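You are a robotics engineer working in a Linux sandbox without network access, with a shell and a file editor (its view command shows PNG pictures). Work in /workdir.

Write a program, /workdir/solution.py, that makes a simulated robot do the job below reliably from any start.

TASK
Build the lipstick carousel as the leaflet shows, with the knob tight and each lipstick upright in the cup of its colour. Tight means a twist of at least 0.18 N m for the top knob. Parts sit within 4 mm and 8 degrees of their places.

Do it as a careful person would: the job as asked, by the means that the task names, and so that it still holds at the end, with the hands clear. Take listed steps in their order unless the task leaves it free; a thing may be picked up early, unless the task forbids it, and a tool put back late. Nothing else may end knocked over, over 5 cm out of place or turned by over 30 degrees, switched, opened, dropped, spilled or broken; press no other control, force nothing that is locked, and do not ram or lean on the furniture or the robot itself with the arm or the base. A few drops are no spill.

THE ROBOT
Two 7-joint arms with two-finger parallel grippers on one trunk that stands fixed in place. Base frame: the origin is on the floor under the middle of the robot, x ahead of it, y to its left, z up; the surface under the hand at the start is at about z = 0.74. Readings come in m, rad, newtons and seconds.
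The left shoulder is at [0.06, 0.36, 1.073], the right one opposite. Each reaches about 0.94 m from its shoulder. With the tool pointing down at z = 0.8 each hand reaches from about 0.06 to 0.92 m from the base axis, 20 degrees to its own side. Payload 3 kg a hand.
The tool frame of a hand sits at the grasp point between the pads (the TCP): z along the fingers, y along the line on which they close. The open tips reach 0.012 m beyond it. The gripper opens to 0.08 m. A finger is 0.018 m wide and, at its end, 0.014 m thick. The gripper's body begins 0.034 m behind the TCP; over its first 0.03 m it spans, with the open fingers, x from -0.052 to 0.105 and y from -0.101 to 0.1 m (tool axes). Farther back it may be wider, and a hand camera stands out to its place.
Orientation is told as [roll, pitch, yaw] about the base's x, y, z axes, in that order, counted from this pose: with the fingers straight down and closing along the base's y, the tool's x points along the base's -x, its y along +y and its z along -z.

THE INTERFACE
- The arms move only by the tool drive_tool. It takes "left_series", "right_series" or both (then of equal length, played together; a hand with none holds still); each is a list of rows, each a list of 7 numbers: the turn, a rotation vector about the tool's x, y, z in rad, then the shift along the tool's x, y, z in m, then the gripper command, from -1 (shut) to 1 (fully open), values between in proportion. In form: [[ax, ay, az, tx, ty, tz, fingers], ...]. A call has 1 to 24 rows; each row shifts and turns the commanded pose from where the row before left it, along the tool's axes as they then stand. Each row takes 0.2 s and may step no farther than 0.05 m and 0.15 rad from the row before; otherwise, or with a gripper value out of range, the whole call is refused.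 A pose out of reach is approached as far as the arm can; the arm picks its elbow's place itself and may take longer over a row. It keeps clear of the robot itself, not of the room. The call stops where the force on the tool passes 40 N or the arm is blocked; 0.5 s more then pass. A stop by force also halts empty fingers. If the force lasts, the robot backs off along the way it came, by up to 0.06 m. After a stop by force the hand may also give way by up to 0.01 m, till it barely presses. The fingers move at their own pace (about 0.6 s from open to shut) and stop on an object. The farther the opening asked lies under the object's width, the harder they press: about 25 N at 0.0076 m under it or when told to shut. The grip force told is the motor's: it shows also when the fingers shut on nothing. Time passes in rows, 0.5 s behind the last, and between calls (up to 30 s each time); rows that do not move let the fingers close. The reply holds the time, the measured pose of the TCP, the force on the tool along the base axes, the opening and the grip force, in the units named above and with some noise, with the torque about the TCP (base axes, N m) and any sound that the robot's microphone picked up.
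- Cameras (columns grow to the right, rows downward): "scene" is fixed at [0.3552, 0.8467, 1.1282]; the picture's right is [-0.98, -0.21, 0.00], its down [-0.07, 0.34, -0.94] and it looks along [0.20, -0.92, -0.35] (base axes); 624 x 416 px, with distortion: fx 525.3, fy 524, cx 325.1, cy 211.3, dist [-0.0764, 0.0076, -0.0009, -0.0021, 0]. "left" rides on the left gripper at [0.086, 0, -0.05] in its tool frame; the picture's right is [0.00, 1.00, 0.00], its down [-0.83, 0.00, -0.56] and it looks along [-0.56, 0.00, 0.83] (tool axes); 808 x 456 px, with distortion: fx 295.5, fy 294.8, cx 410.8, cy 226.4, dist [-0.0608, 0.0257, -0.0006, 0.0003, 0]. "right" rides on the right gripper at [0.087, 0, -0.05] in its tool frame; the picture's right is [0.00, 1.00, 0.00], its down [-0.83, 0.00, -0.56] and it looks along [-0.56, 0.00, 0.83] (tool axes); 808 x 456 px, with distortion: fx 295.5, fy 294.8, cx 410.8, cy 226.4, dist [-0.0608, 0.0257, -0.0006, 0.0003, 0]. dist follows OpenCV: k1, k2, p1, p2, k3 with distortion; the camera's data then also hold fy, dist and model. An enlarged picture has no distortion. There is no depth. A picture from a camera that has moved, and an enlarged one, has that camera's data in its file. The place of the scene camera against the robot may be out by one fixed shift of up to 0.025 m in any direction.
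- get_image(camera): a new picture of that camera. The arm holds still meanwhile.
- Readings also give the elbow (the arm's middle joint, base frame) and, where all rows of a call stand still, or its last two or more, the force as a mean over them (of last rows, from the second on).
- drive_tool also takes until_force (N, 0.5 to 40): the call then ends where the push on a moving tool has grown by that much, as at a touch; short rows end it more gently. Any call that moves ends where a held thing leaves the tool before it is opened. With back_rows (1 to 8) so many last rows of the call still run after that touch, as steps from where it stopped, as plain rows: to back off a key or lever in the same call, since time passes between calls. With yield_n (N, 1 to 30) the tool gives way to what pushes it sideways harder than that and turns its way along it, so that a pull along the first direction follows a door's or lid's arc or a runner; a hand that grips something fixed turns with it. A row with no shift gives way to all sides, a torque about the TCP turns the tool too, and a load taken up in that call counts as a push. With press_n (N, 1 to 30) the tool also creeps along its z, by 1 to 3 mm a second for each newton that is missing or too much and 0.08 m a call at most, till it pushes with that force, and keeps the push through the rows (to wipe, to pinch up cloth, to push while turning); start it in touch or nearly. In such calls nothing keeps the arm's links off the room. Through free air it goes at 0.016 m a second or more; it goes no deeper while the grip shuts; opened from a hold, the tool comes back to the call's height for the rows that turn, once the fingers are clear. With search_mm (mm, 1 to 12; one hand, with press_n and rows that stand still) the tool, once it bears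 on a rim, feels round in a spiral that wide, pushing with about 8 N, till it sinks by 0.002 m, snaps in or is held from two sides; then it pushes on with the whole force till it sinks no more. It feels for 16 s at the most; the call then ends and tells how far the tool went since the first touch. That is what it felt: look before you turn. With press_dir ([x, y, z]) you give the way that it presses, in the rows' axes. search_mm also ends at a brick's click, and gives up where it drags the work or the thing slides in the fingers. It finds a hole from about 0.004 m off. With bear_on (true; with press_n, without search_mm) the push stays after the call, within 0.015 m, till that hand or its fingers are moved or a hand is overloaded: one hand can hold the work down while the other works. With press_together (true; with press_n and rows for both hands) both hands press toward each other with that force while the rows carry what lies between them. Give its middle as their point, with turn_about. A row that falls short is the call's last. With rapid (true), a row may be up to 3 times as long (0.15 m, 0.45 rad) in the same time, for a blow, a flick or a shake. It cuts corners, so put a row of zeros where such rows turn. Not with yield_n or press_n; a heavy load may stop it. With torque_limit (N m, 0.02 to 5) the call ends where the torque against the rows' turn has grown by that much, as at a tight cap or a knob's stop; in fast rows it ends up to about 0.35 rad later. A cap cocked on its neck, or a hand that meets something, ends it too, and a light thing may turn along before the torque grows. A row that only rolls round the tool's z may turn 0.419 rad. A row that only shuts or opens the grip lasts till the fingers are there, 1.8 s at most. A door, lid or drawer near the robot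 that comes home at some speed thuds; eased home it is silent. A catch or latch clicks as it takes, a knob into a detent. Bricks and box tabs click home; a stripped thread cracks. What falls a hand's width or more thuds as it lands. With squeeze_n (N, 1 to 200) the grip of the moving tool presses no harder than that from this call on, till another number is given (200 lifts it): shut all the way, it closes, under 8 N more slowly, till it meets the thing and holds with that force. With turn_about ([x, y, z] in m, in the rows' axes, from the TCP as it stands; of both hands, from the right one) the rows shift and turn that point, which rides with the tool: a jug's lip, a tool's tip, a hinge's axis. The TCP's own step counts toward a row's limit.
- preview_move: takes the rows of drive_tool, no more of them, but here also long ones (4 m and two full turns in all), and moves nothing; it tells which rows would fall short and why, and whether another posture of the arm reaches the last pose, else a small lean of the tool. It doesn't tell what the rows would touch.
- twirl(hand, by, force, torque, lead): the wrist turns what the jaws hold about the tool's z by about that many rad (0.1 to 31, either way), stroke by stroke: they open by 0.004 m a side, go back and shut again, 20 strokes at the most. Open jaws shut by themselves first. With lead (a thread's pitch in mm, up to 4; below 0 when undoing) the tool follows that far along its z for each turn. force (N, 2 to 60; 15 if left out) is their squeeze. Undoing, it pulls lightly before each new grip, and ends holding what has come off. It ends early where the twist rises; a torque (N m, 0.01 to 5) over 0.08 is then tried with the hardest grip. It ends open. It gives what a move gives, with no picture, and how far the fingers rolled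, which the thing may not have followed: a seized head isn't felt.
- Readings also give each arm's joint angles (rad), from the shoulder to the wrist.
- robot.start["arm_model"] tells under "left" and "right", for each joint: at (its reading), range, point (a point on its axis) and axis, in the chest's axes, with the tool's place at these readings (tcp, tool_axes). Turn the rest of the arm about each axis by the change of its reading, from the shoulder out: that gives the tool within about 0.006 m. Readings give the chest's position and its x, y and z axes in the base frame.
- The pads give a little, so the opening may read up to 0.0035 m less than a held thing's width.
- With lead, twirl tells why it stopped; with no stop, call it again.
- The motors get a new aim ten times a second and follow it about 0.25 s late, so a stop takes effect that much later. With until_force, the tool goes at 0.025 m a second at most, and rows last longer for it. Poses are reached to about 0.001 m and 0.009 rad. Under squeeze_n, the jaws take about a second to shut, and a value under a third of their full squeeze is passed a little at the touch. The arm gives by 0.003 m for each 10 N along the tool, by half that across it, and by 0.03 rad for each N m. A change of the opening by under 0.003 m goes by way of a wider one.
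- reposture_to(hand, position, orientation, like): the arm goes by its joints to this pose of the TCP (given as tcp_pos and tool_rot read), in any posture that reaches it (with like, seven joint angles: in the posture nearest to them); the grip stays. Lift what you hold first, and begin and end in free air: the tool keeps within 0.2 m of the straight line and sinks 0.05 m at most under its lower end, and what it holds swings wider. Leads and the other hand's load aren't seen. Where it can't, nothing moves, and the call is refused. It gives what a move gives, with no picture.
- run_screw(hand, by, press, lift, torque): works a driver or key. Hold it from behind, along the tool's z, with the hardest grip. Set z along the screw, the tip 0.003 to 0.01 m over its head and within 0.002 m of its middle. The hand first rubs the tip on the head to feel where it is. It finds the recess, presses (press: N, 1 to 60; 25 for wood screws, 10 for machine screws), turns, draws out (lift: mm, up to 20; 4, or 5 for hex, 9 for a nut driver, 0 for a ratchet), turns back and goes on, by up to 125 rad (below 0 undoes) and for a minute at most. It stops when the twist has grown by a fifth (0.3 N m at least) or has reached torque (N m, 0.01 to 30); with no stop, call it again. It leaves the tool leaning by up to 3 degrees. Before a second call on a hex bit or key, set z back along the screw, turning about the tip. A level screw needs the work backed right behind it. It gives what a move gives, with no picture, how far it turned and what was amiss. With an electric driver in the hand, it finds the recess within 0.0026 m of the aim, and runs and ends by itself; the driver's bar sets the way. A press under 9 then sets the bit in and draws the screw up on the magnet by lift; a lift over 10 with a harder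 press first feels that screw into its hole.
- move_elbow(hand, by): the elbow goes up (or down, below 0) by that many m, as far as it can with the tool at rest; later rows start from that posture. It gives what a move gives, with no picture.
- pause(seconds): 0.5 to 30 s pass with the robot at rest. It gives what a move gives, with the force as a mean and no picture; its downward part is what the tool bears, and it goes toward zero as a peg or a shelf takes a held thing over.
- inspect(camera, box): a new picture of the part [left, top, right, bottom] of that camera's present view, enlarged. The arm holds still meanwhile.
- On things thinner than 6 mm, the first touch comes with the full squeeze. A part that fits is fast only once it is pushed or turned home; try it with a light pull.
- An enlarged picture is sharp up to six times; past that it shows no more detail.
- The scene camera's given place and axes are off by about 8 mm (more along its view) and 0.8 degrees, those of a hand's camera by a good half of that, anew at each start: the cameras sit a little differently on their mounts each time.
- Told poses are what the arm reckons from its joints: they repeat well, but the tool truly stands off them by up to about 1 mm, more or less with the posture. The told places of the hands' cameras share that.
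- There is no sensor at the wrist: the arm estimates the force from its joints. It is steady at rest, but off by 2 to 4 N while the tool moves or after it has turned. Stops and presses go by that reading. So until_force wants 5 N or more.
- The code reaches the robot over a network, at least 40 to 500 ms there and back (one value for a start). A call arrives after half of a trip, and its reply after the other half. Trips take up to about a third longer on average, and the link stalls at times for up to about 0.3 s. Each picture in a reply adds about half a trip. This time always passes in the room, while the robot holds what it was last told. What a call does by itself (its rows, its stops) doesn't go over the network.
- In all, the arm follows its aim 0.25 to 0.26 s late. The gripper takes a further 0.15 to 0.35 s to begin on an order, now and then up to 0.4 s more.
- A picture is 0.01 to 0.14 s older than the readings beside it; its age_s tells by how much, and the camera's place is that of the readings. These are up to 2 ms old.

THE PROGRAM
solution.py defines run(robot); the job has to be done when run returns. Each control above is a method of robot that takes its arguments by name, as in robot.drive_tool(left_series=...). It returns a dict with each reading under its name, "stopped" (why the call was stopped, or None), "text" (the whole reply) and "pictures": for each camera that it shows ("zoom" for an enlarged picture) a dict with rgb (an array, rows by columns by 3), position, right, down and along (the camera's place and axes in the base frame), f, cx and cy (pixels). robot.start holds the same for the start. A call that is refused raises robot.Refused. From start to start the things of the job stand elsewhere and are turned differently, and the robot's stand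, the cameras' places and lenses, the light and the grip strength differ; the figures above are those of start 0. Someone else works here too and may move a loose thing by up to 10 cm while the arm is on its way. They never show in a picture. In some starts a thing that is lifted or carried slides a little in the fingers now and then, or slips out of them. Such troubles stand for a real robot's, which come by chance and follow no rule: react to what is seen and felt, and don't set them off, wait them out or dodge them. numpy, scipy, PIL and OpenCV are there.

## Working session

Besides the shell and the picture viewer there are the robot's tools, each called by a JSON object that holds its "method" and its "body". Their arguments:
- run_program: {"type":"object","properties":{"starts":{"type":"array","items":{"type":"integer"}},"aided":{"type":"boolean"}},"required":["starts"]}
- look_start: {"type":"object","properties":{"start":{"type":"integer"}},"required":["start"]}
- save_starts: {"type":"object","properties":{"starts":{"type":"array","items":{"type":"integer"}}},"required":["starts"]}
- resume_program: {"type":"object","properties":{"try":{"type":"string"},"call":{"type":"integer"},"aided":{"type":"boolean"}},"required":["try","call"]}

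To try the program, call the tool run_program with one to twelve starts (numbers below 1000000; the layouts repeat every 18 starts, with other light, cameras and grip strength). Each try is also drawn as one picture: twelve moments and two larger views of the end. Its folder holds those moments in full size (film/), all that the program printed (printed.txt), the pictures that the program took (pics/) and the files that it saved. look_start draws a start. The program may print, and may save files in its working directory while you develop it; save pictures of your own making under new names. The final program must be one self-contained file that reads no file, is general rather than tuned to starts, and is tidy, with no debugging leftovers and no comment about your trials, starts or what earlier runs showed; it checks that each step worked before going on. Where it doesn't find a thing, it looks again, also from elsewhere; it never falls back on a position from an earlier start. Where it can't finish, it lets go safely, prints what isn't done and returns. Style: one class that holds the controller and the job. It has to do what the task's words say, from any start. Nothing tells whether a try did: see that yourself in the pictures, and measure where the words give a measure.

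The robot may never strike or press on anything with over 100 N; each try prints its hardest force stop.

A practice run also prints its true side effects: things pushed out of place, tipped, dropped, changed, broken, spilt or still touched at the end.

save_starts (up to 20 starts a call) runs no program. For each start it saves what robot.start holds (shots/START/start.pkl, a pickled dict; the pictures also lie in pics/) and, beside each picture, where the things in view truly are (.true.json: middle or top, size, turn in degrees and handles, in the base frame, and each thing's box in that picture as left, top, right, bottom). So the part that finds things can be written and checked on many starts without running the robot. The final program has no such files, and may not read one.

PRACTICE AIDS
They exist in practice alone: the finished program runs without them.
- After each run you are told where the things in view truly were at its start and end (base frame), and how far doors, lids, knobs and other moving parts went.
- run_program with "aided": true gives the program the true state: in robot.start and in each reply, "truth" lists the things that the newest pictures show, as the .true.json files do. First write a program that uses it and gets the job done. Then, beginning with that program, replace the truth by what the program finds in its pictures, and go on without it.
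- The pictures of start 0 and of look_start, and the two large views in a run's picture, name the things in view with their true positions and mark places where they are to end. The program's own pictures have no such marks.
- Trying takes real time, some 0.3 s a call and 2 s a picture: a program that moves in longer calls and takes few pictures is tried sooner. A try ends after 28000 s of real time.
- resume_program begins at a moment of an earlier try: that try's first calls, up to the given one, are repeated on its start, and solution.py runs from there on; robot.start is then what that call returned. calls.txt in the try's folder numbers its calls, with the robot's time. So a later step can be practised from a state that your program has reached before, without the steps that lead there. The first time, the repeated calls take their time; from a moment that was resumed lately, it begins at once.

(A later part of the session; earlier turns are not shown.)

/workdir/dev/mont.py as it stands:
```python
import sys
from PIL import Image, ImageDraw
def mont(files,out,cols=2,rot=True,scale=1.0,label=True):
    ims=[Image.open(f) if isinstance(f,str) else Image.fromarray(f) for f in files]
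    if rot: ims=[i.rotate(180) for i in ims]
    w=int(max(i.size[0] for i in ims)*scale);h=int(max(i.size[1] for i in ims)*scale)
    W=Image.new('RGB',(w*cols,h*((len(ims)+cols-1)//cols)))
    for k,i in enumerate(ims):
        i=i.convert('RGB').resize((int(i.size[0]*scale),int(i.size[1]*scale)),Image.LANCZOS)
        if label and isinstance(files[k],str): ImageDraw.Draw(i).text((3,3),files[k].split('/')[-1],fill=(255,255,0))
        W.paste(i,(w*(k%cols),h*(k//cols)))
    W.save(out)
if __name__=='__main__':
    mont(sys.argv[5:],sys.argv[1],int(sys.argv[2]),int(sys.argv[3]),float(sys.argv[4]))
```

{"method": "run_program", "body": {"starts": [303,299,289,306,291,292,294,295,298,300,302]}}

```text
start 303: the program ran to its end; ended at 953 s after 403 calls; force stops 1, the hardest at 52 N; side effects: none; picture: runs/033_start303/film.png
truly, at the start (base frame, m): carousel base middle [0.292, -0.098, 0.822], turned -106.0 degrees; divider middle [0.343, -0.38, 0.766], turned -90.0 degrees; divider middle [0.381, -0.38, 0.766], turned -90.0 degrees; divider middle [0.419, -0.38, 0.766], turned -90.0 degrees; divider middle [0.457, -0.38, 0.766], turned -90.0 degrees; new red lipstick middle [0.288, -0.398, 0.776], turned 72.0 degrees; new orange lipstick middle [0.524, -0.113, 0.776], turned 162.0 degrees; new beige lipstick middle [0.481, -0.135, 0.776], turned 107.0 degrees; new pink lipstick middle [0.436, -0.16, 0.776], turned 110.0 degrees; new purple lipstick middle [0.622, -0.409, 0.776], turned 154.0 degrees; new brown lipstick middle [0.281, -0.49, 0.776], turned 88.0 degrees; thrust bearing middle [0.297, 0.086, 0.744], turned 67.0 degrees; large pink turntable middle [0.422, 0.302, 0.768], turned -87.0 degrees; spacer sleeve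 middle [0.671, 0.194, 0.751], turned 177.0 degrees; thrust bearing middle [0.531, 0.015, 0.744], turned 136.0 degrees; small cream turntable middle [0.378, -0.49, 0.761], turned 6.0 degrees
truly, at the end (base frame, m): carousel base middle [0.292, -0.098, 0.822], turned -106.0 degrees; divider middle [0.323, -0.063, 0.791], turned -132.0 degrees; divider middle [0.328, -0.129, 0.791], turned 139.0 degrees; divider middle [0.257, -0.067, 0.791], turned -41.0 degrees; divider middle [0.407, -0.294, 0.766], turned -127.0 degrees; new red lipstick middle [0.288, -0.398, 0.776], turned 72.0 degrees; new orange lipstick middle [0.524, -0.113, 0.776], turned 162.0 degrees; new beige lipstick middle [0.481, -0.135, 0.776], turned 107.0 degrees; new pink lipstick middle [0.436, -0.16, 0.776], turned 110.0 degrees; new purple lipstick middle [0.622, -0.409, 0.776], turned 154.0 degrees; new brown lipstick middle [0.281, -0.49, 0.776], turned 88.0 degrees; thrust bearing middle [0.292, -0.098, 0.762], turned 46.0 degrees; large pink turntable middle [0.292, -0.098, 0.789], turned -41.0 degrees; spacer sleeve middle [0.671, 0.194, 0.751], turned 177.0 degrees; thrust bearing middle [0.531, 0.015, 0.744], turned 136.0 degrees; small cream turntable middle [0.378, -0.49, 0.761], turned 6.0 degrees
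Setback: the right arm was stopped: stopped in row 9 (right hand): the force on the tool passed its limit at 52 N (the readings are from after the stop); the commanded pose is now the measured one
Setback: the left arm was stopped: it falls short of its pose
Setback: the left arm was stopped: it falls short of its pose
Setback: the left arm was stopped: it falls short of its pose
Setback: the right arm was stopped: it falls short of its pose
Setback: the left arm was stopped: it falls short of its pose
Setback: the left arm was stopped: it falls short of its pose
Setback: the left arm was stopped: it falls short of its pose
Not done: divider, sleeve, bearing, small turntable, washer, knob, red lipstick, orange lipstick, beige lipstick, pink lipstick, purple lipstick, brown lipstick, tightening the knob

start 299: the program ran to its end; ended at 912 s after 492 calls; force stops 0; side effects: none; picture: runs/033_start299/film.png
truly, at the start (base frame, m): carousel base middle [0.603, 0.084, 0.822], turned 80.0 degrees; divider middle [0.505, -0.275, 0.766], turned -89.0 degrees; divider middle [0.543, -0.274, 0.766], turned -89.0 degrees; divider middle [0.581, -0.273, 0.766], turned -89.0 degrees; divider middle [0.619, -0.272, 0.766], turned -89.0 degrees; new red lipstick middle [0.445, 0.024, 0.776], turned -114.0 degrees; new orange lipstick middle [0.485, 0.076, 0.776], turned -61.0 degrees; new beige lipstick middle [0.592, -0.363, 0.776], turned 82.0 degrees; new pink lipstick middle [0.543, -0.371, 0.776], turned -96.0 degrees; new purple lipstick middle [0.676, 0.197, 0.776], turned -80.0 degrees; new brown lipstick middle [0.698, -0.05, 0.776], turned 18.0 degrees; thrust bearing middle [0.758, 0.427, 0.744], turned 61.0 degrees; large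 pink turntable middle [0.502, 0.379, 0.768], turned -87.0 degrees; spacer sleeve middle [0.472, 0.147, 0.751], turned -95.0 degrees; thrust bearing middle [0.499, -0.032, 0.744], turned 37.0 degrees; small cream turntable middle [0.543, -0.152, 0.766], turned -69.0 degrees
truly, at the end (base frame, m): carousel base middle [0.603, 0.085, 0.822], turned 79.0 degrees; divider middle [0.637, 0.055, 0.791], turned -42.0 degrees; divider middle [0.634, 0.12, 0.791], turned 48.0 degrees; divider middle [0.568, 0.117, 0.791], turned 138.0 degrees; divider middle [0.572, 0.051, 0.791], turned -132.0 degrees; new red lipstick middle [0.633, 0.056, 0.883], turned -63.0 degrees; new orange lipstick middle [0.644, 0.097, 0.883], turned -56.0 degrees; new beige lipstick middle [0.614, 0.128, 0.883], turned 132.0 degrees; new pink lipstick middle [0.572, 0.117, 0.883], turned -159.0 degrees; new purple lipstick middle [0.561, 0.075, 0.883], turned -125.0 degrees; new brown lipstick middle [0.591, 0.045, 0.883], turned -37.0 degrees; large pink turntable middle [0.603, 0.086, 0.789], turned -42.0 degrees; spacer sleeve middle [0.603, 0.086, 0.823], turned -101.0 degrees; small cream turntable middle [0.602, 0.086, 0.864], turned -45.0 degrees; black collar middle [0.602, 0.086, 0.891], turned -44.0 degrees; top knob middle [0.603, 0.085, 0.906], turned 38.0 degrees
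The carousel is built; the knob took a twist of 0.25 N m.

start 289: the program ran to its end; ended at 1061 s after 545 calls; force stops 0; side effects: none; picture: runs/033_start289/film.png
truly, at the start (base frame, m): carousel base middle [0.493, 0.13, 0.822], turned -142.0 degrees; divider middle [0.493, -0.28, 0.766], turned -90.0 degrees; divider middle [0.531, -0.28, 0.766], turned -90.0 degrees; divider middle [0.569, -0.28, 0.766], turned -90.0 degrees; divider middle [0.607, -0.28, 0.766], turned -90.0 degrees; new red lipstick middle [0.516, -0.377, 0.776], turned 51.0 degrees; new orange lipstick middle [0.664, -0.395, 0.776], turned -129.0 degrees; new beige lipstick middle [0.711, 0.003, 0.776], turned 69.0 degrees; new pink lipstick middle [0.741, -0.211, 0.776], turned -180.0 degrees; new purple lipstick middle [0.723, -0.13, 0.776], turned 126.0 degrees; new brown lipstick middle [0.56, -0.056, 0.776], turned 52.0 degrees; thrust bearing middle [0.646, -0.011, 0.744], turned 68.0 degrees; large pink turntable middle [0.556, 0.391, 0.768], turned -90.0 degrees; spacer sleeve middle [0.556, -0.007, 0.751], turned -44.0 degrees; thrust bearing middle [0.826, 0.338, 0.744], turned 73.0 degrees; small cream turntable middle [0.533, -0.158, 0.766], turned -70.0 degrees
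truly, at the end (base frame, m): carousel base middle [0.494, 0.131, 0.822], turned -141.0 degrees; divider middle [0.463, 0.164, 0.791], turned 132.0 degrees; divider middle [0.461, 0.1, 0.791], turned -138.0 degrees; divider middle [0.529, 0.162, 0.791], turned 43.0 degrees; divider middle [0.526, 0.097, 0.791], turned -48.0 degrees; new red lipstick middle [0.526, 0.103, 0.883], turned 113.0 degrees; new orange lipstick middle [0.536, 0.145, 0.883], turned -174.0 degrees; new beige lipstick middle [0.505, 0.173, 0.883], turned 134.0 degrees; new pink lipstick middle [0.785, -0.224, 0.75], turned -107.0 degrees; new purple lipstick middle [0.598, -0.405, 0.776], turned 124.0 degrees; new brown lipstick middle [0.56, -0.056, 0.776], turned 52.0 degrees; large pink turntable middle [0.495, 0.131, 0.789], turned 132.0 degrees; spacer sleeve middle [0.494, 0.131, 0.824], turned -108.0 degrees; small cream turntable middle [0.494, 0.131, 0.865], turned -43.0 degrees; black collar middle [0.495, 0.13, 0.891], turned 157.0 degrees; top knob middle [0.494, 0.131, 0.906], turned 17.0 degrees
Setback: the orange lipstick does not sit in the fingers
Setback: the fingers do not get down beside the orange lipstick
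Setback: the pink lipstick does not sit in the fingers
Setback: there is no way to grip the pink lipstick
Setback: there is no way to grip the pink lipstick
Setback: there is no way to grip the pink lipstick
Setback: there is no way to grip the pink lipstick
Setback: there is no way to grip the pink lipstick
Setback: there is no way to grip the pink lipstick
Not done: pink lipstick, purple lipstick, brown lipstick

start 306: the program ran to its end; ended at 995 s after 504 calls; force stops 0; side effects: none; picture: runs/033_start306/film.png
truly, at the start (base frame, m): carousel base middle [0.641, -0.056, 0.822], turned -89.0 degrees; divider middle [0.543, -0.38, 0.766], turned -90.0 degrees; divider middle [0.581, -0.38, 0.766], turned -90.0 degrees; divider middle [0.619, -0.38, 0.766], turned -90.0 degrees; divider middle [0.657, -0.38, 0.766], turned -90.0 degrees; new red lipstick middle [0.689, -0.237, 0.781], turned 163.0 degrees; new orange lipstick middle [0.658, -0.484, 0.776], turned -57.0 degrees; new beige lipstick middle [0.725, -0.48, 0.776], turned 178.0 degrees; new pink lipstick middle [0.481, -0.275, 0.776], turned 78.0 degrees; new purple lipstick middle [0.754, -0.086, 0.776], turned -95.0 degrees; new brown lipstick middle [0.572, -0.469, 0.776], turned -8.0 degrees; thrust bearing middle [0.505, 0.03, 0.744], turned 25.0 degrees; large pink turntable middle [0.621, 0.268, 0.768], turned -92.0 degrees; spacer sleeve middle [0.614, 0.397, 0.751], turned 169.0 degrees; thrust bearing middle [0.483, -0.101, 0.744], turned -105.0 degrees; small cream turntable middle [0.583, -0.258, 0.766], turned -70.0 degrees
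truly, at the end (base frame, m): carousel base middle [0.64, -0.056, 0.822], turned -89.0 degrees; divider middle [0.677, -0.025, 0.791], turned -139.0 degrees; divider middle [0.672, -0.092, 0.791], turned -49.0 degrees; divider middle [0.605, -0.087, 0.791], turned -139.0 degrees; divider middle [0.611, -0.02, 0.791], turned 131.0 degrees; new red lipstick middle [0.688, -0.237, 0.781], turned 162.0 degrees; new orange lipstick middle [0.658, -0.484, 0.776], turned -57.0 degrees; new beige lipstick middle [0.725, -0.48, 0.776], turned 178.0 degrees; new pink lipstick middle [0.481, -0.275, 0.776], turned 78.0 degrees; new purple lipstick middle [0.754, -0.086, 0.776], turned -95.0 degrees; new brown lipstick middle [0.572, -0.469, 0.776], turned -8.0 degrees; large pink turntable middle [0.641, -0.056, 0.789], turned 131.0 degrees; spacer sleeve middle [0.64, -0.056, 0.823], turned 171.0 degrees; small cream turntable middle [0.641, -0.056, 0.864], turned -45.0 degrees; black collar middle [0.627, -0.015, 0.871], turned 31.0 degrees; top knob middle [0.67, 0.052, 0.751], turned 157.0 degrees
Setback: the washer does not sit in the fingers
Setback: not to be seen: washer
Setback: not to be seen: washer
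Setback: not to be seen: washer
Setback: not to be seen: washer
Setback: not to be seen: washer
Setback: not to be seen: washer
Not done: washer, knob, red lipstick, orange lipstick, beige lipstick, pink lipstick, purple lipstick, brown lipstick, tightening the knob

start 291: the program ran to its end; ended at 517 s after 276 calls; force stops 0; side effects: none; picture: runs/033_start291/film.png
truly, at the start (base frame, m): carousel base middle [0.638, 0.095, 0.822], turned 114.0 degrees; divider middle [0.543, -0.23, 0.766], turned -90.0 degrees; divider middle [0.581, -0.23, 0.766], turned -90.0 degrees; divider middle [0.619, -0.23, 0.766], turned -90.0 degrees; divider middle [0.657, -0.23, 0.766], turned -90.0 degrees; new red lipstick middle [0.796, -0.152, 0.776], turned -96.0 degrees; new orange lipstick middle [0.464, -0.05, 0.776], turned 55.0 degrees; new beige lipstick middle [0.656, -0.318, 0.776], turned 126.0 degrees; new pink lipstick middle [0.488, 0.085, 0.776], turned -13.0 degrees; new purple lipstick middle [0.819, -0.344, 0.776], turned -144.0 degrees; new brown lipstick middle [0.779, -0.076, 0.776], turned -1.0 degrees; thrust bearing middle [0.483, 0.228, 0.744], turned 151.0 degrees; large pink turntable middle [0.603, 0.431, 0.768], turned -89.0 degrees; spacer sleeve middle [0.79, 0.414, 0.751], turned -88.0 degrees; thrust bearing middle [0.491, 0.147, 0.744], turned -100.0 degrees; small cream turntable middle [0.638, -0.11, 0.766], turned -112.0 degrees
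truly, at the end (base frame, m): carousel base middle [0.638, 0.095, 0.822], turned 114.0 degrees; divider middle [0.543, -0.23, 0.766], turned -90.0 degrees; divider middle [0.581, -0.23, 0.766], turned -90.0 degrees; divider middle [0.619, -0.23, 0.766], turned -90.0 degrees; divider middle [0.657, -0.23, 0.766], turned -90.0 degrees; new red lipstick middle [0.796, -0.152, 0.776], turned -96.0 degrees; new orange lipstick middle [0.464, -0.05, 0.776], turned 55.0 degrees; new beige lipstick middle [0.656, -0.318, 0.776], turned 126.0 degrees; new pink lipstick middle [0.488, 0.085, 0.776], turned -13.0 degrees; new purple lipstick middle [0.819, -0.344, 0.776], turned -144.0 degrees; new brown lipstick middle [0.779, -0.076, 0.776], turned -1.0 degrees; thrust bearing middle [0.483, 0.228, 0.744], turned 151.0 degrees; large pink turntable middle [0.603, 0.431, 0.768], turned -89.0 degrees; spacer sleeve middle [0.79, 0.414, 0.751], turned -88.0 degrees; thrust bearing middle [0.491, 0.147, 0.744], turned -100.0 degrees; small cream turntable middle [0.638, -0.11, 0.766], turned -112.0 degrees
Setback: not to be seen: sleeve
Setback: not to be seen: sleeve
Setback: not to be seen: sleeve
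Setback: not to be seen: sleeve
Setback: not to be seen: sleeve
Setback: not to be seen: sleeve
Not done: bearing, large turntable, divider, divider, divider, divider, sleeve, bearing, small turntable, washer, knob, red lipstick, orange lipstick, beige lipstick, pink lipstick, purple lipstick, brown lipstick, tightening the knob

start 292: the program ran to its end; ended at 864 s after 453 calls; force stops 0; side effects: none; picture: runs/033_start292/film.png
truly, at the start (base frame, m): carousel base middle [0.509, 0.062, 0.822], turned -98.0 degrees; divider middle [0.493, -0.28, 0.766], turned -90.0 degrees; divider middle [0.531, -0.28, 0.766], turned -90.0 degrees; divider middle [0.569, -0.28, 0.766], turned -90.0 degrees; divider middle [0.607, -0.28, 0.766], turned -90.0 degrees; new red lipstick middle [0.44, -0.396, 0.776], turned 156.0 degrees; new orange lipstick middle [0.683, 0.198, 0.776], turned -87.0 degrees; new beige lipstick middle [0.838, -0.342, 0.776], turned -39.0 degrees; new pink lipstick middle [0.82, -0.191, 0.776], turned 119.0 degrees; new purple lipstick middle [0.647, 0.134, 0.776], turned 99.0 degrees; new brown lipstick middle [0.599, -0.04, 0.776], turned 63.0 degrees; thrust bearing middle [0.831, 0.332, 0.744], turned -43.0 degrees; large pink turntable middle [0.581, 0.353, 0.768], turned 17.0 degrees; spacer sleeve middle [0.436, 0.294, 0.751], turned -173.0 degrees; thrust bearing middle [0.702, 0.131, 0.744], turned -10.0 degrees; small cream turntable middle [0.567, -0.166, 0.766], turned -95.0 degrees
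truly, at the end (base frame, m): carousel base middle [0.508, 0.063, 0.822], turned -98.0 degrees; divider middle [0.477, 0.097, 0.791], turned 132.0 degrees; divider middle [0.543, 0.094, 0.791], turned 42.0 degrees; divider middle [0.539, 0.029, 0.791], turned -48.0 degrees; divider middle [0.475, 0.032, 0.791], turned -138.0 degrees; new red lipstick middle [0.478, 0.033, 0.883], turned 171.0 degrees; new orange lipstick middle [0.52, 0.021, 0.883], turned -82.0 degrees; new beige lipstick middle [0.549, 0.051, 0.883], turned -69.0 degrees; new pink lipstick middle [0.539, 0.093, 0.883], turned 148.0 degrees; new purple lipstick middle [0.497, 0.104, 0.883], turned 159.0 degrees; new brown lipstick middle [0.466, 0.075, 0.883], turned 98.0 degrees; large pink turntable middle [0.508, 0.063, 0.789], turned -48.0 degrees; spacer sleeve middle [0.508, 0.063, 0.823], turned 136.0 degrees; small cream turntable middle [0.508, 0.063, 0.864], turned -135.0 degrees; black collar middle [0.509, 0.062, 0.891], turned -19.0 degrees; top knob middle [0.508, 0.063, 0.906], turned 154.0 degrees
The carousel is built; the knob took a twist of 0.36 N m.

start 294: the program ran to its end; ended at 887 s after 464 calls; force stops 0; side effects: none; picture: runs/033_start294/film.png
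truly, at the start (base frame, m): carousel base middle [0.602, -0.045, 0.822], turned -13.0 degrees; divider middle [0.435, -0.473, 0.766], turned -84.0 degrees; divider middle [0.473, -0.469, 0.766], turned -84.0 degrees; divider middle [0.511, -0.465, 0.766], turned -84.0 degrees; divider middle [0.549, -0.46, 0.766], turned -84.0 degrees; new red lipstick middle [0.557, -0.312, 0.781], turned 180.0 degrees; new orange lipstick middle [0.546, -0.192, 0.776], turned 78.0 degrees; new beige lipstick middle [0.728, -0.41, 0.776], turned 28.0 degrees; new pink lipstick middle [0.579, -0.15, 0.776], turned -140.0 degrees; new purple lipstick middle [0.75, -0.361, 0.776], turned 112.0 degrees; new brown lipstick middle [0.68, -0.184, 0.776], turned -43.0 degrees; thrust bearing middle [0.366, 0.118, 0.744], turned -36.0 degrees; large pink turntable middle [0.505, 0.23, 0.768], turned -90.0 degrees; spacer sleeve middle [0.39, 0.036, 0.751], turned 133.0 degrees; thrust bearing middle [0.45, -0.118, 0.744], turned -123.0 degrees; small cream turntable middle [0.462, -0.347, 0.766], turned -64.0 degrees
truly, at the end (base frame, m): carousel base middle [0.602, -0.045, 0.822], turned -11.0 degrees; divider middle [0.572, -0.08, 0.791], turned -130.0 degrees; divider middle [0.631, -0.009, 0.791], turned -130.0 degrees; divider middle [0.565, -0.015, 0.791], turned 140.0 degrees; divider middle [0.637, -0.075, 0.791], turned -40.0 degrees; new red lipstick middle [0.633, -0.073, 0.883], turned -123.0 degrees; new orange lipstick middle [0.644, -0.032, 0.883], turned 60.0 degrees; new beige lipstick middle [0.612, -0.003, 0.883], turned 84.0 degrees; new pink lipstick middle [0.57, -0.015, 0.883], turned 162.0 degrees; new purple lipstick middle [0.561, -0.057, 0.883],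 turned -105.0 degrees; new brown lipstick middle [0.592, -0.086, 0.883], turned 24.0 degrees; thrust bearing middle [0.602, -0.045, 0.839], turned -94.0 degrees; large pink turntable middle [0.602, -0.045, 0.789], turned 50.0 degrees; spacer sleeve middle [0.602, -0.045, 0.823], turned 127.0 degrees; thrust bearing middle [0.602, -0.045, 0.762], turned -100.0 degrees; small cream turntable middle [0.602, -0.045, 0.864], turned -43.0 degrees
Setback: the bearing is not where it was
The carousel is built; the knob took a twist of 0.47 N m.

start 295: the program ran to its end; ended at 1049 s after 455 calls; force stops 0; side effects: none; picture: runs/033_start295/film.png
truly, at the start (base frame, m): carousel base middle [0.545, 0.075, 0.822], turned 67.0 degrees; divider middle [0.45, -0.237, 0.766], turned -86.0 degrees; divider middle [0.488, -0.235, 0.766], turned -86.0 degrees; divider middle [0.526, -0.232, 0.766], turned -86.0 degrees; divider middle [0.564, -0.23, 0.766], turned -86.0 degrees; new red lipstick middle [0.604, -0.264, 0.781], turned 94.0 degrees; new orange lipstick middle [0.535, -0.344, 0.776], turned -78.0 degrees; new beige lipstick middle [0.612, -0.354, 0.776], turned -117.0 degrees; new pink lipstick middle [0.434, 0.085, 0.776], turned -97.0 degrees; new purple lipstick middle [0.66, 0.088, 0.776], turned 160.0 degrees; new brown lipstick middle [0.748, -0.181, 0.776], turned -33.0 degrees; thrust bearing middle [0.371, 0.372, 0.744], turned 152.0 degrees; large pink turntable middle [0.505, 0.43, 0.768], turned -90.0 degrees; spacer sleeve middle [0.673, 0.291, 0.751], turned -173.0 degrees; thrust bearing middle [0.386, 0.178, 0.744], turned -8.0 degrees; small cream turntable middle [0.48, -0.128, 0.766], turned -83.0 degrees
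truly, at the end (base frame, m): carousel base middle [0.545, 0.076, 0.822], turned 66.0 degrees; divider middle [0.577, 0.112, 0.791], turned 48.0 degrees; divider middle [0.51, 0.109, 0.791], turned -43.0 degrees; divider middle [0.514, 0.043, 0.791], turned 48.0 degrees; divider middle [0.579, 0.046, 0.791], turned 138.0 degrees; new red lipstick middle [0.52, 0.041, 0.883], turned 93.0 degrees; new orange lipstick middle [0.562, 0.036, 0.883], turned 10.0 degrees; new beige lipstick middle [0.587, 0.07, 0.883], turned -138.0 degrees; new pink lipstick middle [0.57, 0.11, 0.883], turned -158.0 degrees; new purple lipstick middle [0.528, 0.115, 0.883], turned -99.0 degrees; new brown lipstick middle [0.502, 0.08, 0.883], turned -45.0 degrees; large pink turntable middle [0.545, 0.077, 0.789], turned -42.0 degrees; spacer sleeve middle [0.545, 0.076, 0.823], turned 141.0 degrees; small cream turntable middle [0.545, 0.075, 0.864], turned -127.0 degrees; black collar middle [0.545, 0.077, 0.891], turned -168.0 degrees; top knob middle [0.545, 0.076, 0.906], turned 163.0 degrees
The carousel is built; the knob took a twist of 0.41 N m.

start 298: the program ran to its end; ended at 916 s after 473 calls; force stops 0; side effects: none; picture: runs/033_start298/film.png
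truly, at the start (base frame, m): carousel base middle [0.648, -0.018, 0.822], turned 26.0 degrees; divider middle [0.493, -0.38, 0.766], turned -90.0 degrees; divider middle [0.531, -0.38, 0.766], turned -90.0 degrees; divider middle [0.569, -0.38, 0.766], turned -90.0 degrees; divider middle [0.607, -0.38, 0.766], turned -90.0 degrees; new red lipstick middle [0.646, -0.237, 0.781], turned -119.0 degrees; new orange lipstick middle [0.423, -0.272, 0.776], turned -122.0 degrees; new beige lipstick middle [0.531, -0.297, 0.781], turned -174.0 degrees; new pink lipstick middle [0.44, -0.388, 0.776], turned -104.0 degrees; new purple lipstick middle [0.625, -0.5, 0.776], turned -30.0 degrees; new brown lipstick middle [0.644, -0.327, 0.781], turned -93.0 degrees; thrust bearing middle [0.435, 0.176, 0.744], turned -165.0 degrees; large pink turntable middle [0.562, 0.274, 0.768], turned -91.0 degrees; spacer sleeve middle [0.617, 0.425, 0.751], turned -20.0 degrees; thrust bearing middle [0.468, 0.077, 0.744], turned -164.0 degrees; small cream turntable middle [0.464, -0.113, 0.761], turned 112.0 degrees
truly, at the end (base frame, m): carousel base middle [0.649, -0.017, 0.822], turned 26.0 degrees; divider middle [0.614, -0.047, 0.791], turned 41.0 degrees; divider middle [0.679, -0.053, 0.791], turned -49.0 degrees; divider middle [0.619, 0.018, 0.791], turned 131.0 degrees; divider middle [0.684, 0.014, 0.791], turned 42.0 degrees; new red lipstick middle [0.68, 0.013, 0.883], turned -120.0 degrees; new orange lipstick middle [0.638, 0.025, 0.883], turned -53.0 degrees; new beige lipstick middle [0.607, -0.005, 0.883], turned 144.0 degrees; new pink lipstick middle [0.617, -0.048, 0.883], turned -80.0 degrees; new purple lipstick middle [0.659, -0.058, 0.883], turned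 64.0 degrees; new brown lipstick middle [0.69, -0.029, 0.883], turned -104.0 degrees; thrust bearing middle [0.649, -0.017, 0.762], turned 138.0 degrees; large pink turntable middle [0.649, -0.017, 0.789], turned 131.0 degrees; spacer sleeve middle [0.649, -0.017, 0.823], turned -35.0 degrees; thrust bearing middle [0.649, -0.017, 0.839], turned -138.0 degrees; small cream turntable middle [0.649, -0.017, 0.864], turned 44.0 degrees
The carousel is built; the knob took a twist of 0.31 N m.

start 300: the program ran to its end; ended at 981 s after 457 calls; force stops 0; side effects: none; picture: runs/033_start300/film.png
truly, at the start (base frame, m): carousel base middle [0.577, 0.017, 0.822], turned -130.0 degrees; divider middle [0.493, -0.33, 0.766], turned -90.0 degrees; divider middle [0.531, -0.33, 0.766], turned -90.0 degrees; divider middle [0.569, -0.33, 0.766], turned -90.0 degrees; divider middle [0.607, -0.33, 0.766], turned -90.0 degrees; new red lipstick middle [0.638, -0.236, 0.781], turned -166.0 degrees; new orange lipstick middle [0.421, -0.201, 0.776], turned -48.0 degrees; new beige lipstick middle [0.48, -0.104, 0.776], turned 80.0 degrees; new pink lipstick middle [0.706, -0.062, 0.776], turned 39.0 degrees; new purple lipstick middle [0.445, 0.022, 0.776], turned -69.0 degrees; new brown lipstick middle [0.493, -0.412, 0.776], turned -28.0 degrees; thrust bearing middle [0.712, 0.084, 0.744], turned -119.0 degrees; large pink turntable middle [0.583, 0.335, 0.768], turned -90.0 degrees; spacer sleeve middle [0.603, 0.136, 0.751], turned -130.0 degrees; thrust bearing middle [0.425, 0.15, 0.744], turned -137.0 degrees; small cream turntable middle [0.533, -0.208, 0.766], turned -70.0 degrees
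truly, at the end (base frame, m): carousel base middle [0.578, 0.017, 0.822], turned -130.0 degrees; divider middle [0.612, -0.014, 0.791], turned -42.0 degrees; divider middle [0.609, 0.053, 0.791], turned 48.0 degrees; divider middle [0.542, 0.048, 0.791], turned 137.0 degrees; divider middle [0.546, -0.017, 0.791], turned -132.0 degrees; new red lipstick middle [0.547, -0.014, 0.883], turned -166.0 degrees; new orange lipstick middle [0.588, -0.024, 0.883], turned 12.0 degrees; new beige lipstick middle [0.619, 0.006, 0.883], turned 19.0 degrees; new pink lipstick middle [0.608, 0.047, 0.883], turned 94.0 degrees; new purple lipstick middle [0.567, 0.058, 0.883], turned -80.0 degrees; new brown lipstick middle [0.536, 0.029, 0.883], turned -29.0 degrees; large pink turntable middle [0.578, 0.017, 0.789], turned -42.0 degrees; spacer sleeve middle [0.578, 0.017, 0.823], turned -102.0 degrees; small cream turntable middle [0.578, 0.017, 0.864], turned -135.0 degrees; black collar middle [0.578, 0.017, 0.891], turned 152.0 degrees; top knob middle [0.578, 0.017, 0.906], turned 26.0 degrees
The carousel is built; the knob took a twist of 0.30 N m.

start 302: the program ran to its end; ended at 906 s after 460 calls; force stops 0; side effects: none; picture: runs/033_start302/film.png
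truly, at the start (base frame, m): carousel base middle [0.651, 0.04, 0.822], turned 169.0 degrees; divider middle [0.543, -0.33, 0.766], turned -90.0 degrees; divider middle [0.581, -0.33, 0.766], turned -90.0 degrees; divider middle [0.619, -0.33, 0.766], turned -90.0 degrees; divider middle [0.657, -0.33, 0.766], turned -90.0 degrees; new red lipstick middle [0.771, 0.044, 0.776], turned 125.0 degrees; new orange lipstick middle [0.539, -0.054, 0.776], turned -59.0 degrees; new beige lipstick middle [0.826, -0.233, 0.776], turned 42.0 degrees; new pink lipstick middle [0.681, -0.422, 0.776], turned -166.0 degrees; new purple lipstick middle [0.462, -0.109, 0.776], turned -63.0 degrees; new brown lipstick middle [0.646, -0.085, 0.776], turned -121.0 degrees; thrust bearing middle [0.501, 0.013, 0.744], turned 28.0 degrees; large pink turntable middle [0.599, 0.348, 0.768], turned -90.0 degrees; spacer sleeve middle [0.52, 0.102, 0.751], turned -84.0 degrees; thrust bearing middle [0.843, 0.308, 0.744], turned 55.0 degrees; small cream turntable middle [0.583, -0.208, 0.766], turned -70.0 degrees
truly, at the end (base frame, m): carousel base middle [0.65, 0.041, 0.822], turned 168.0 degrees; divider middle [0.682, 0.076, 0.791], turned 48.0 degrees; divider middle [0.616, 0.072, 0.791], turned 138.0 degrees; divider middle [0.684, 0.011, 0.791], turned 138.0 degrees; divider middle [0.619, 0.007, 0.791], turned -132.0 degrees; new red lipstick middle [0.681, 0.011, 0.883], turned -149.0 degrees; new orange lipstick middle [0.692, 0.053, 0.883], turned -93.0 degrees; new beige lipstick middle [0.66, 0.083, 0.883], turned 88.0 degrees; new pink lipstick middle [0.619, 0.071, 0.883], turned 134.0 degrees; new purple lipstick middle [0.61, 0.029, 0.883], turned -92.0 degrees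; new brown lipstick middle [0.639, 0.0, 0.883], turned -155.0 degrees; large pink turntable middle [0.65, 0.041, 0.789], turned -42.0 degrees; spacer sleeve middle [0.65, 0.041, 0.823], turned -86.0 degrees; small cream turntable middle [0.65, 0.041, 0.864], turned -44.0 degrees; black collar middle [0.65, 0.042, 0.891], turned 0.0 degrees; top knob middle [0.65, 0.041, 0.906], turned 66.0 degrees
The carousel is built; the knob took a twist of 0.28 N m.
```

```bash
cd /workdir && ls runs/033_start291 runs/033_start291/pics | head -30; cat runs/033_start291/pics/$(ls runs/033_start291/pics | grep json | sed -n 5p); echo; cat dev/util.py; cat dev/pv.py; grep -n -i -E "stop|short|repost|elbow" runs/033_start303/calls.txt | cut -c1-200 | head -50; head -c 600 runs/033_start303/calls.txt
```

```text
runs/033_start291:
calls.txt
film
film.png
pics
printed.txt
solution.py

runs/033_start291/pics:
000_left.json
000_left.png
000_right.json
000_right.png
000_scene.json
000_scene.png
004_left.json
004_left.png
006_left.json
006_left.png
009_left.json
009_left.png
011_left.json
011_left.png
014_left.json
014_left.png
016_left.json
016_left.png
020_right.json
020_right.png
023_right.json
{"position": [0.5829, 0.5063, 1.086], "right": [0.9976, 0.0689, -0.0019], "down": [0.0578, -0.8212, 0.5677], "along": [0.0376, -0.5665, -0.8232], "f": 295.5, "cx": 410.8, "cy": 226.4, "fy": 294.8, "dist": [-0.0608, 0.0257, -0.0006, 0.0003, 0], "model": "radial", "age_s": 0.043}
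import os
os.environ['OMP_NUM_THREADS']=os.environ['OPENBLAS_NUM_THREADS']='1'
import sys,glob,pickle,time,json
sys.path.insert(0,'/workdir/dev'); os.chdir('/workdir')
from sol import *
import sol
from mont import mont
cv2.setNumThreads(1)
np.set_printoptions(suppress=True,precision=3,linewidth=220)
FILES=sorted(glob.glob('runs/01[012]*/D.pkl'),key=lambda f:int(f.split('start')[1].split('/')[0])%18)
def num(f): return int(f.split('start')[1].split('/')[0])
def new_arm(n): return Record(name=n,side=1 if n=='left' else -1,shoulder=np.array([.06,.36 if n=='left' else -.36,1.073]),shift=np.zeros(3),mount_error=np.eye(4),table_tone=np.zeros(3))
def kind(n):
    n=n.replace('new ','')
    return {'carousel base':'base','black collar':'washer','top knob':'knob','thrust bearing':'bearing','large pink turntable':'large turntable','spacer sleeve':'sleeve','small cream turntable':'small turntable'}.get(n,n)
def load(f):
    D=pickle.load(open(f,'rb')); arms={n:new_arm(n) for n in ('left','right')}; V=[]; T={}
    for p in D:
        p['rgb']=cv2.imdecode(p['rgb'],1); v=make_view(p,arms[p['hand']],[Record(shape=gripper(round(p.get('width',0.08)/MM)),pose=told_camera(p)@inv(CAMERA_MOUNT))]); v.tag=p['tag']; V.append(v)
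        for t in p.get('truth') or []: T[t['name'],tuple(np.round(t['centre'],2))]=t
    things=[Record(name=kind(t['name']),shape=MODELS[kind(t['name'])],pose=pose([*t['centre'][:2],t['foot_top_z'][0]],UP*np.radians(t['yaw']))) for t in T.values()]
    return arms,V,things
def draw(view,things,others=None,scale=1,crop=None,gain=1.3):
    im=cv2.resize(np.clip(view.rgb*gain,0,255).astype(np.uint8),None,fx=scale,fy=scale,interpolation=cv2.INTER_CUBIC)
    for t in things:
        X,n=outline(t,view,things if others is None else others)
        for u in (project(view,X)[0]+.5)*scale-.5:
            x,y=np.round(u).astype(int); im[y,x]=(0,255,255)
            if view.lens[0,0]*scale>700: im[y:y+2,x:x+2]=(0,255,255)
    if crop is not None:
        u=((project(view,crop[0])[0]+.5)*scale-.5); im=cv2.getRectSubPix(im,(crop[1],crop[1]),(float(round(u[0]))+.5,float(round(u[1]))+.5))
    return im
def dims(pairs,name):
    "pairs: (thing, view, others); prints corrections of each ring and wall"
    rows=[]; keys={}
    def col(k): return keys.setdefault(k,len(keys))
    for t,v,O in pairs:
        if name not in t.name: continue
        s=edge_offsets(t,v,O,0.001)
        if s is None: continue
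        L=carried(inv(t.pose),s.points)*1000; W=s.ways@t.pose[:3,:3]; E=t.shape.edges[:,:3]*1000; C=s.ways@camera_of(v)[:3,:2]
        for X,w,c2,o,n,wt in zip(L,W,C,s.offset*1000,s.noise*1000,s.weight):
            r={col(('t',id(t),k)):w[k] for k in range(3)}; r[col(('t',id(t),3))]=(X[0]*w[1]-X[1]*w[0])/50
            r.update({col(('v',id(t),id(v),k)):c2[k] for k in range(2)})
            d=norm(E-X,axis=1); edge=d.min()<1e-3; T=t.shape.edges[d.argmin(),3:]; c=np.zeros(2); tag=''
            if t.name=='small turntable':
                for sh in SHADES:
                    q=cup_place(sh)[:2]
                    if norm(X[:2]-q)<15 and (not edge or abs((X[:2]-q)@T[:2])<1e-3): c=q; tag='cup'; r[col(('pitch',0,0,'r'))]=w[:2]@q/norm(q)
            rad=X[:2]-c; R=round(float(norm(rad)),2)
            if t.name=='divider':
                r[col(('y',round(abs(X[1]),2),0,'r'))]=w[1]*np.sign(X[1])
                if abs(T[2])>.5: r[col(('x',round(abs(X[0]),2),0,'r'))]=w[0]*np.sign(X[0])
            elif edge and abs(rad@T[:2])>1e-2:
                k=np.argmin(abs(X[:2])); key=('rib',round(abs(X[k]),2),round(X[2],2)); r[col(key+('r',))]=w[k]*np.sign(X[k]); r[col(key+('z',))]=w[2]
            elif edge:
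                key=(tag+'ring',R,round(X[2],2)); r[col(key+('r',))]=w[:2]@rad/R; r[col(key+('z',))]=w[2]
            elif t.name=='knob' and X[2]>t.shape.tubes[0,5]*1000:
                z0=t.shape.tubes[0,5]*1000; q=X-[0,0,z0]; key=('dome',round(norm(q),1),z0); r[col(key+('r',))]=w@q/norm(q); r[col(key+('z',))]=w[2]
            else: r[col((tag+'wall',R,0,'r'))]=w[:2]@rad/R
            rows.append((r,o,n,wt))
    if not rows: return
    import scipy.sparse as sp
    A=sp.csr_matrix(([x for r in rows for x in r[0].values()],([i for i,r in enumerate(rows) for _ in r[0]],[k for r in rows for k in r[0]])))
    o,n,wt=np.array([r[1:] for r in rows]).T; x=np.zeros(len(keys))
    pr=np.diag([1/{'t':3,'v':.3}.get(k[0],.7)**2 for k in keys])
    for tol in (1,.5,.3,0,0):
        w=.2*wt/n**2/(1+((o-A@x)/np.maximum(1.5*n,tol))**2); H=(A.T@sp.diags(w)@A).toarray()+pr; x=np.linalg.solve(H,A.T@(w*o))
    out=[]
    for k,i in sorted((k,i) for k,i in keys.items() if k[-1]=='r'):
        m=A[:,i].nonzero()[0]; j=keys.get(k[:3]+('z',)); res=(o-A@x)[m]
        out.append(f"{k[0]}({k[1]:g}>{k[1]+x[i]:.2f}"+(f",{k[2]:g}>{k[2]+x[j]:.2f}" if j else '')+f") w{wt[m].mean():.1f} e{np.average(abs(res),weights=w[m]+1e-9):.2f}")
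    print(name,len(rows),'; '.join(out))
class _Un(pickle.Unpickler):
    def find_class(s,m,n): return getattr(sol,n) if n=='CarouselBuilder' else super().find_class(m,n)
    def persistent_load(s,k): return MODELS[k[1]] if k[0]=='model' else gripper(k[1]) if k[0]=='gripper' else None
def snaps(run,name=None,calls=None):
    "yields (call, name, job, args) with the views' pictures restored"
    pics=[p for p in sorted(glob.glob(f'runs/{run}/pics/*.png'),key=lambda p:int(p.split('/')[-1].split('_')[0])) if '/000_' not in p]
    f=open(f'runs/{run}/snaps.pkl','rb')
    while f.peek(1):
        n,nm,truth,args=_Un(f).load()
        if name not in(None,nm) or calls and n not in calls: continue
        for a in args:
            for v in a if isinstance(a,list) else []:
                if hasattr(v,'source'):
                    w=make_view({**v.source[1],'rgb':cv2.imread(pics[v.source[0]])[...,::-1]},v.arm,v.screens); vars(v).update(vars(w)); v.file=pics[v.source[0]]
        job=CarouselBuilder.__new__(CarouselBuilder); vars(job).update(args[0])
        sol._D.truth=truth; sol._D.n=n; sol._D.log=sys.stdout
        yield n,nm,job,args[1:]
def with_maps(run,name='track'):
    "snaps with the survey's maps restored"
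    import io
    for n,nm,job,a in snaps(run,'search_missing'):
        views,area=a; break
    maps=None
    for n,nm,job,a in snaps(run,name):
        sol._D.log=io.StringIO()
        if maps is None:
            for v in views: v.arm=job.arms[v.arm.side<0]
            ev=evidence_maps(views,job.standing(),WORK_AREA); cl=abs(ev(TABLE+.006,None))
            tb,tr=(ev(TRAY,list(COLOURS).index(c)) for c in('table','tray')); maps=cl,tr>np.maximum(.97*tb,.3),tb-cl>.35
        job.clutter,job.trays,job.bare=maps
        yield n,nm,job,a
"python pv.py RUN:CALL ... : montage of the pictures of these calls"
from util import *
ims=[]
for a in sys.argv[1:]:
    run,c=a.split(':')
    pics=[p for p in sorted(glob.glob(f'runs/{run}/pics/*.png'),key=lambda p:int(p.split('/')[-1].split('_')[0])) if '/000_' not in p]
    calls=[int(l.split()[0]) for l in open(f'runs/{run}/calls.txt') if l.split()[-1] in('inspect','get_image')]
    f=pics[calls.index(int(c))]; print(f)
    ims.append(np.clip(cv2.imread(f)[...,::-1]*1.3,0,255).astype(np.uint8))
mont(ims,'my/a.png',2,False,0.9)
53:53 128.9 s move_elbow
92:92 211.7 s move_elbow
145:145 325.3 s move_elbow
165:165 372.5 s move_elbow
180:180 411.2 s reposture_to
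191:191 441.6 s move_elbow
194:194 446.0 s move_elbow
197:197 452.9 s move_elbow
204:204 468.3 s move_elbow
220:220 509.5 s reposture_to
231:231 539.6 s move_elbow
236:236 549.9 s move_elbow
243:243 565.0 s move_elbow
258:258 605.1 s reposture_to
269:269 636.1 s reposture_to
272:272 641.9 s move_elbow
283:283 666.0 s move_elbow
298:298 706.6 s reposture_to
309:309 736.3 s move_elbow
312:312 740.8 s move_elbow
322:322 765.0 s move_elbow
357:357 840.7 s reposture_to
367:367 867.5 s move_elbow
370:370 872.0 s move_elbow
373:373 878.9 s move_elbow
380:380 893.5 s move_elbow
395:395 931.2 s reposture_to
1 2.5 s drive_tool
2 4.4 s drive_tool
3 4.6 s get_image
4 8.4 s drive_tool
5 8.6 s get_image
6 11.9 s drive_tool
7 12.1 s get_image
8 14.1 s drive_tool
9 14.3 s get_image
10 17.7 s drive_tool
11 18.0 s get_image
12 21.4 s drive_tool
13 21.6 s get_image
14 23.9 s drive_tool
15 26.9 s drive_tool
16 27.0 s get_image
17 30.6 s drive_tool
18 30.9 s get_image
19 34.1 s drive_tool
20 34.3 s get_image
21 36.3 s drive_tool
22 36.5 s get_image
23 40.0 s drive_tool
24 40.2 s get_image
25 43.6 s drive_tool
26 43.9 s get_image
27 77.7 s drive_tool
28 82.4 s drive_tool
29 82.6 s inspect
30 84.8 s drive_tool
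```

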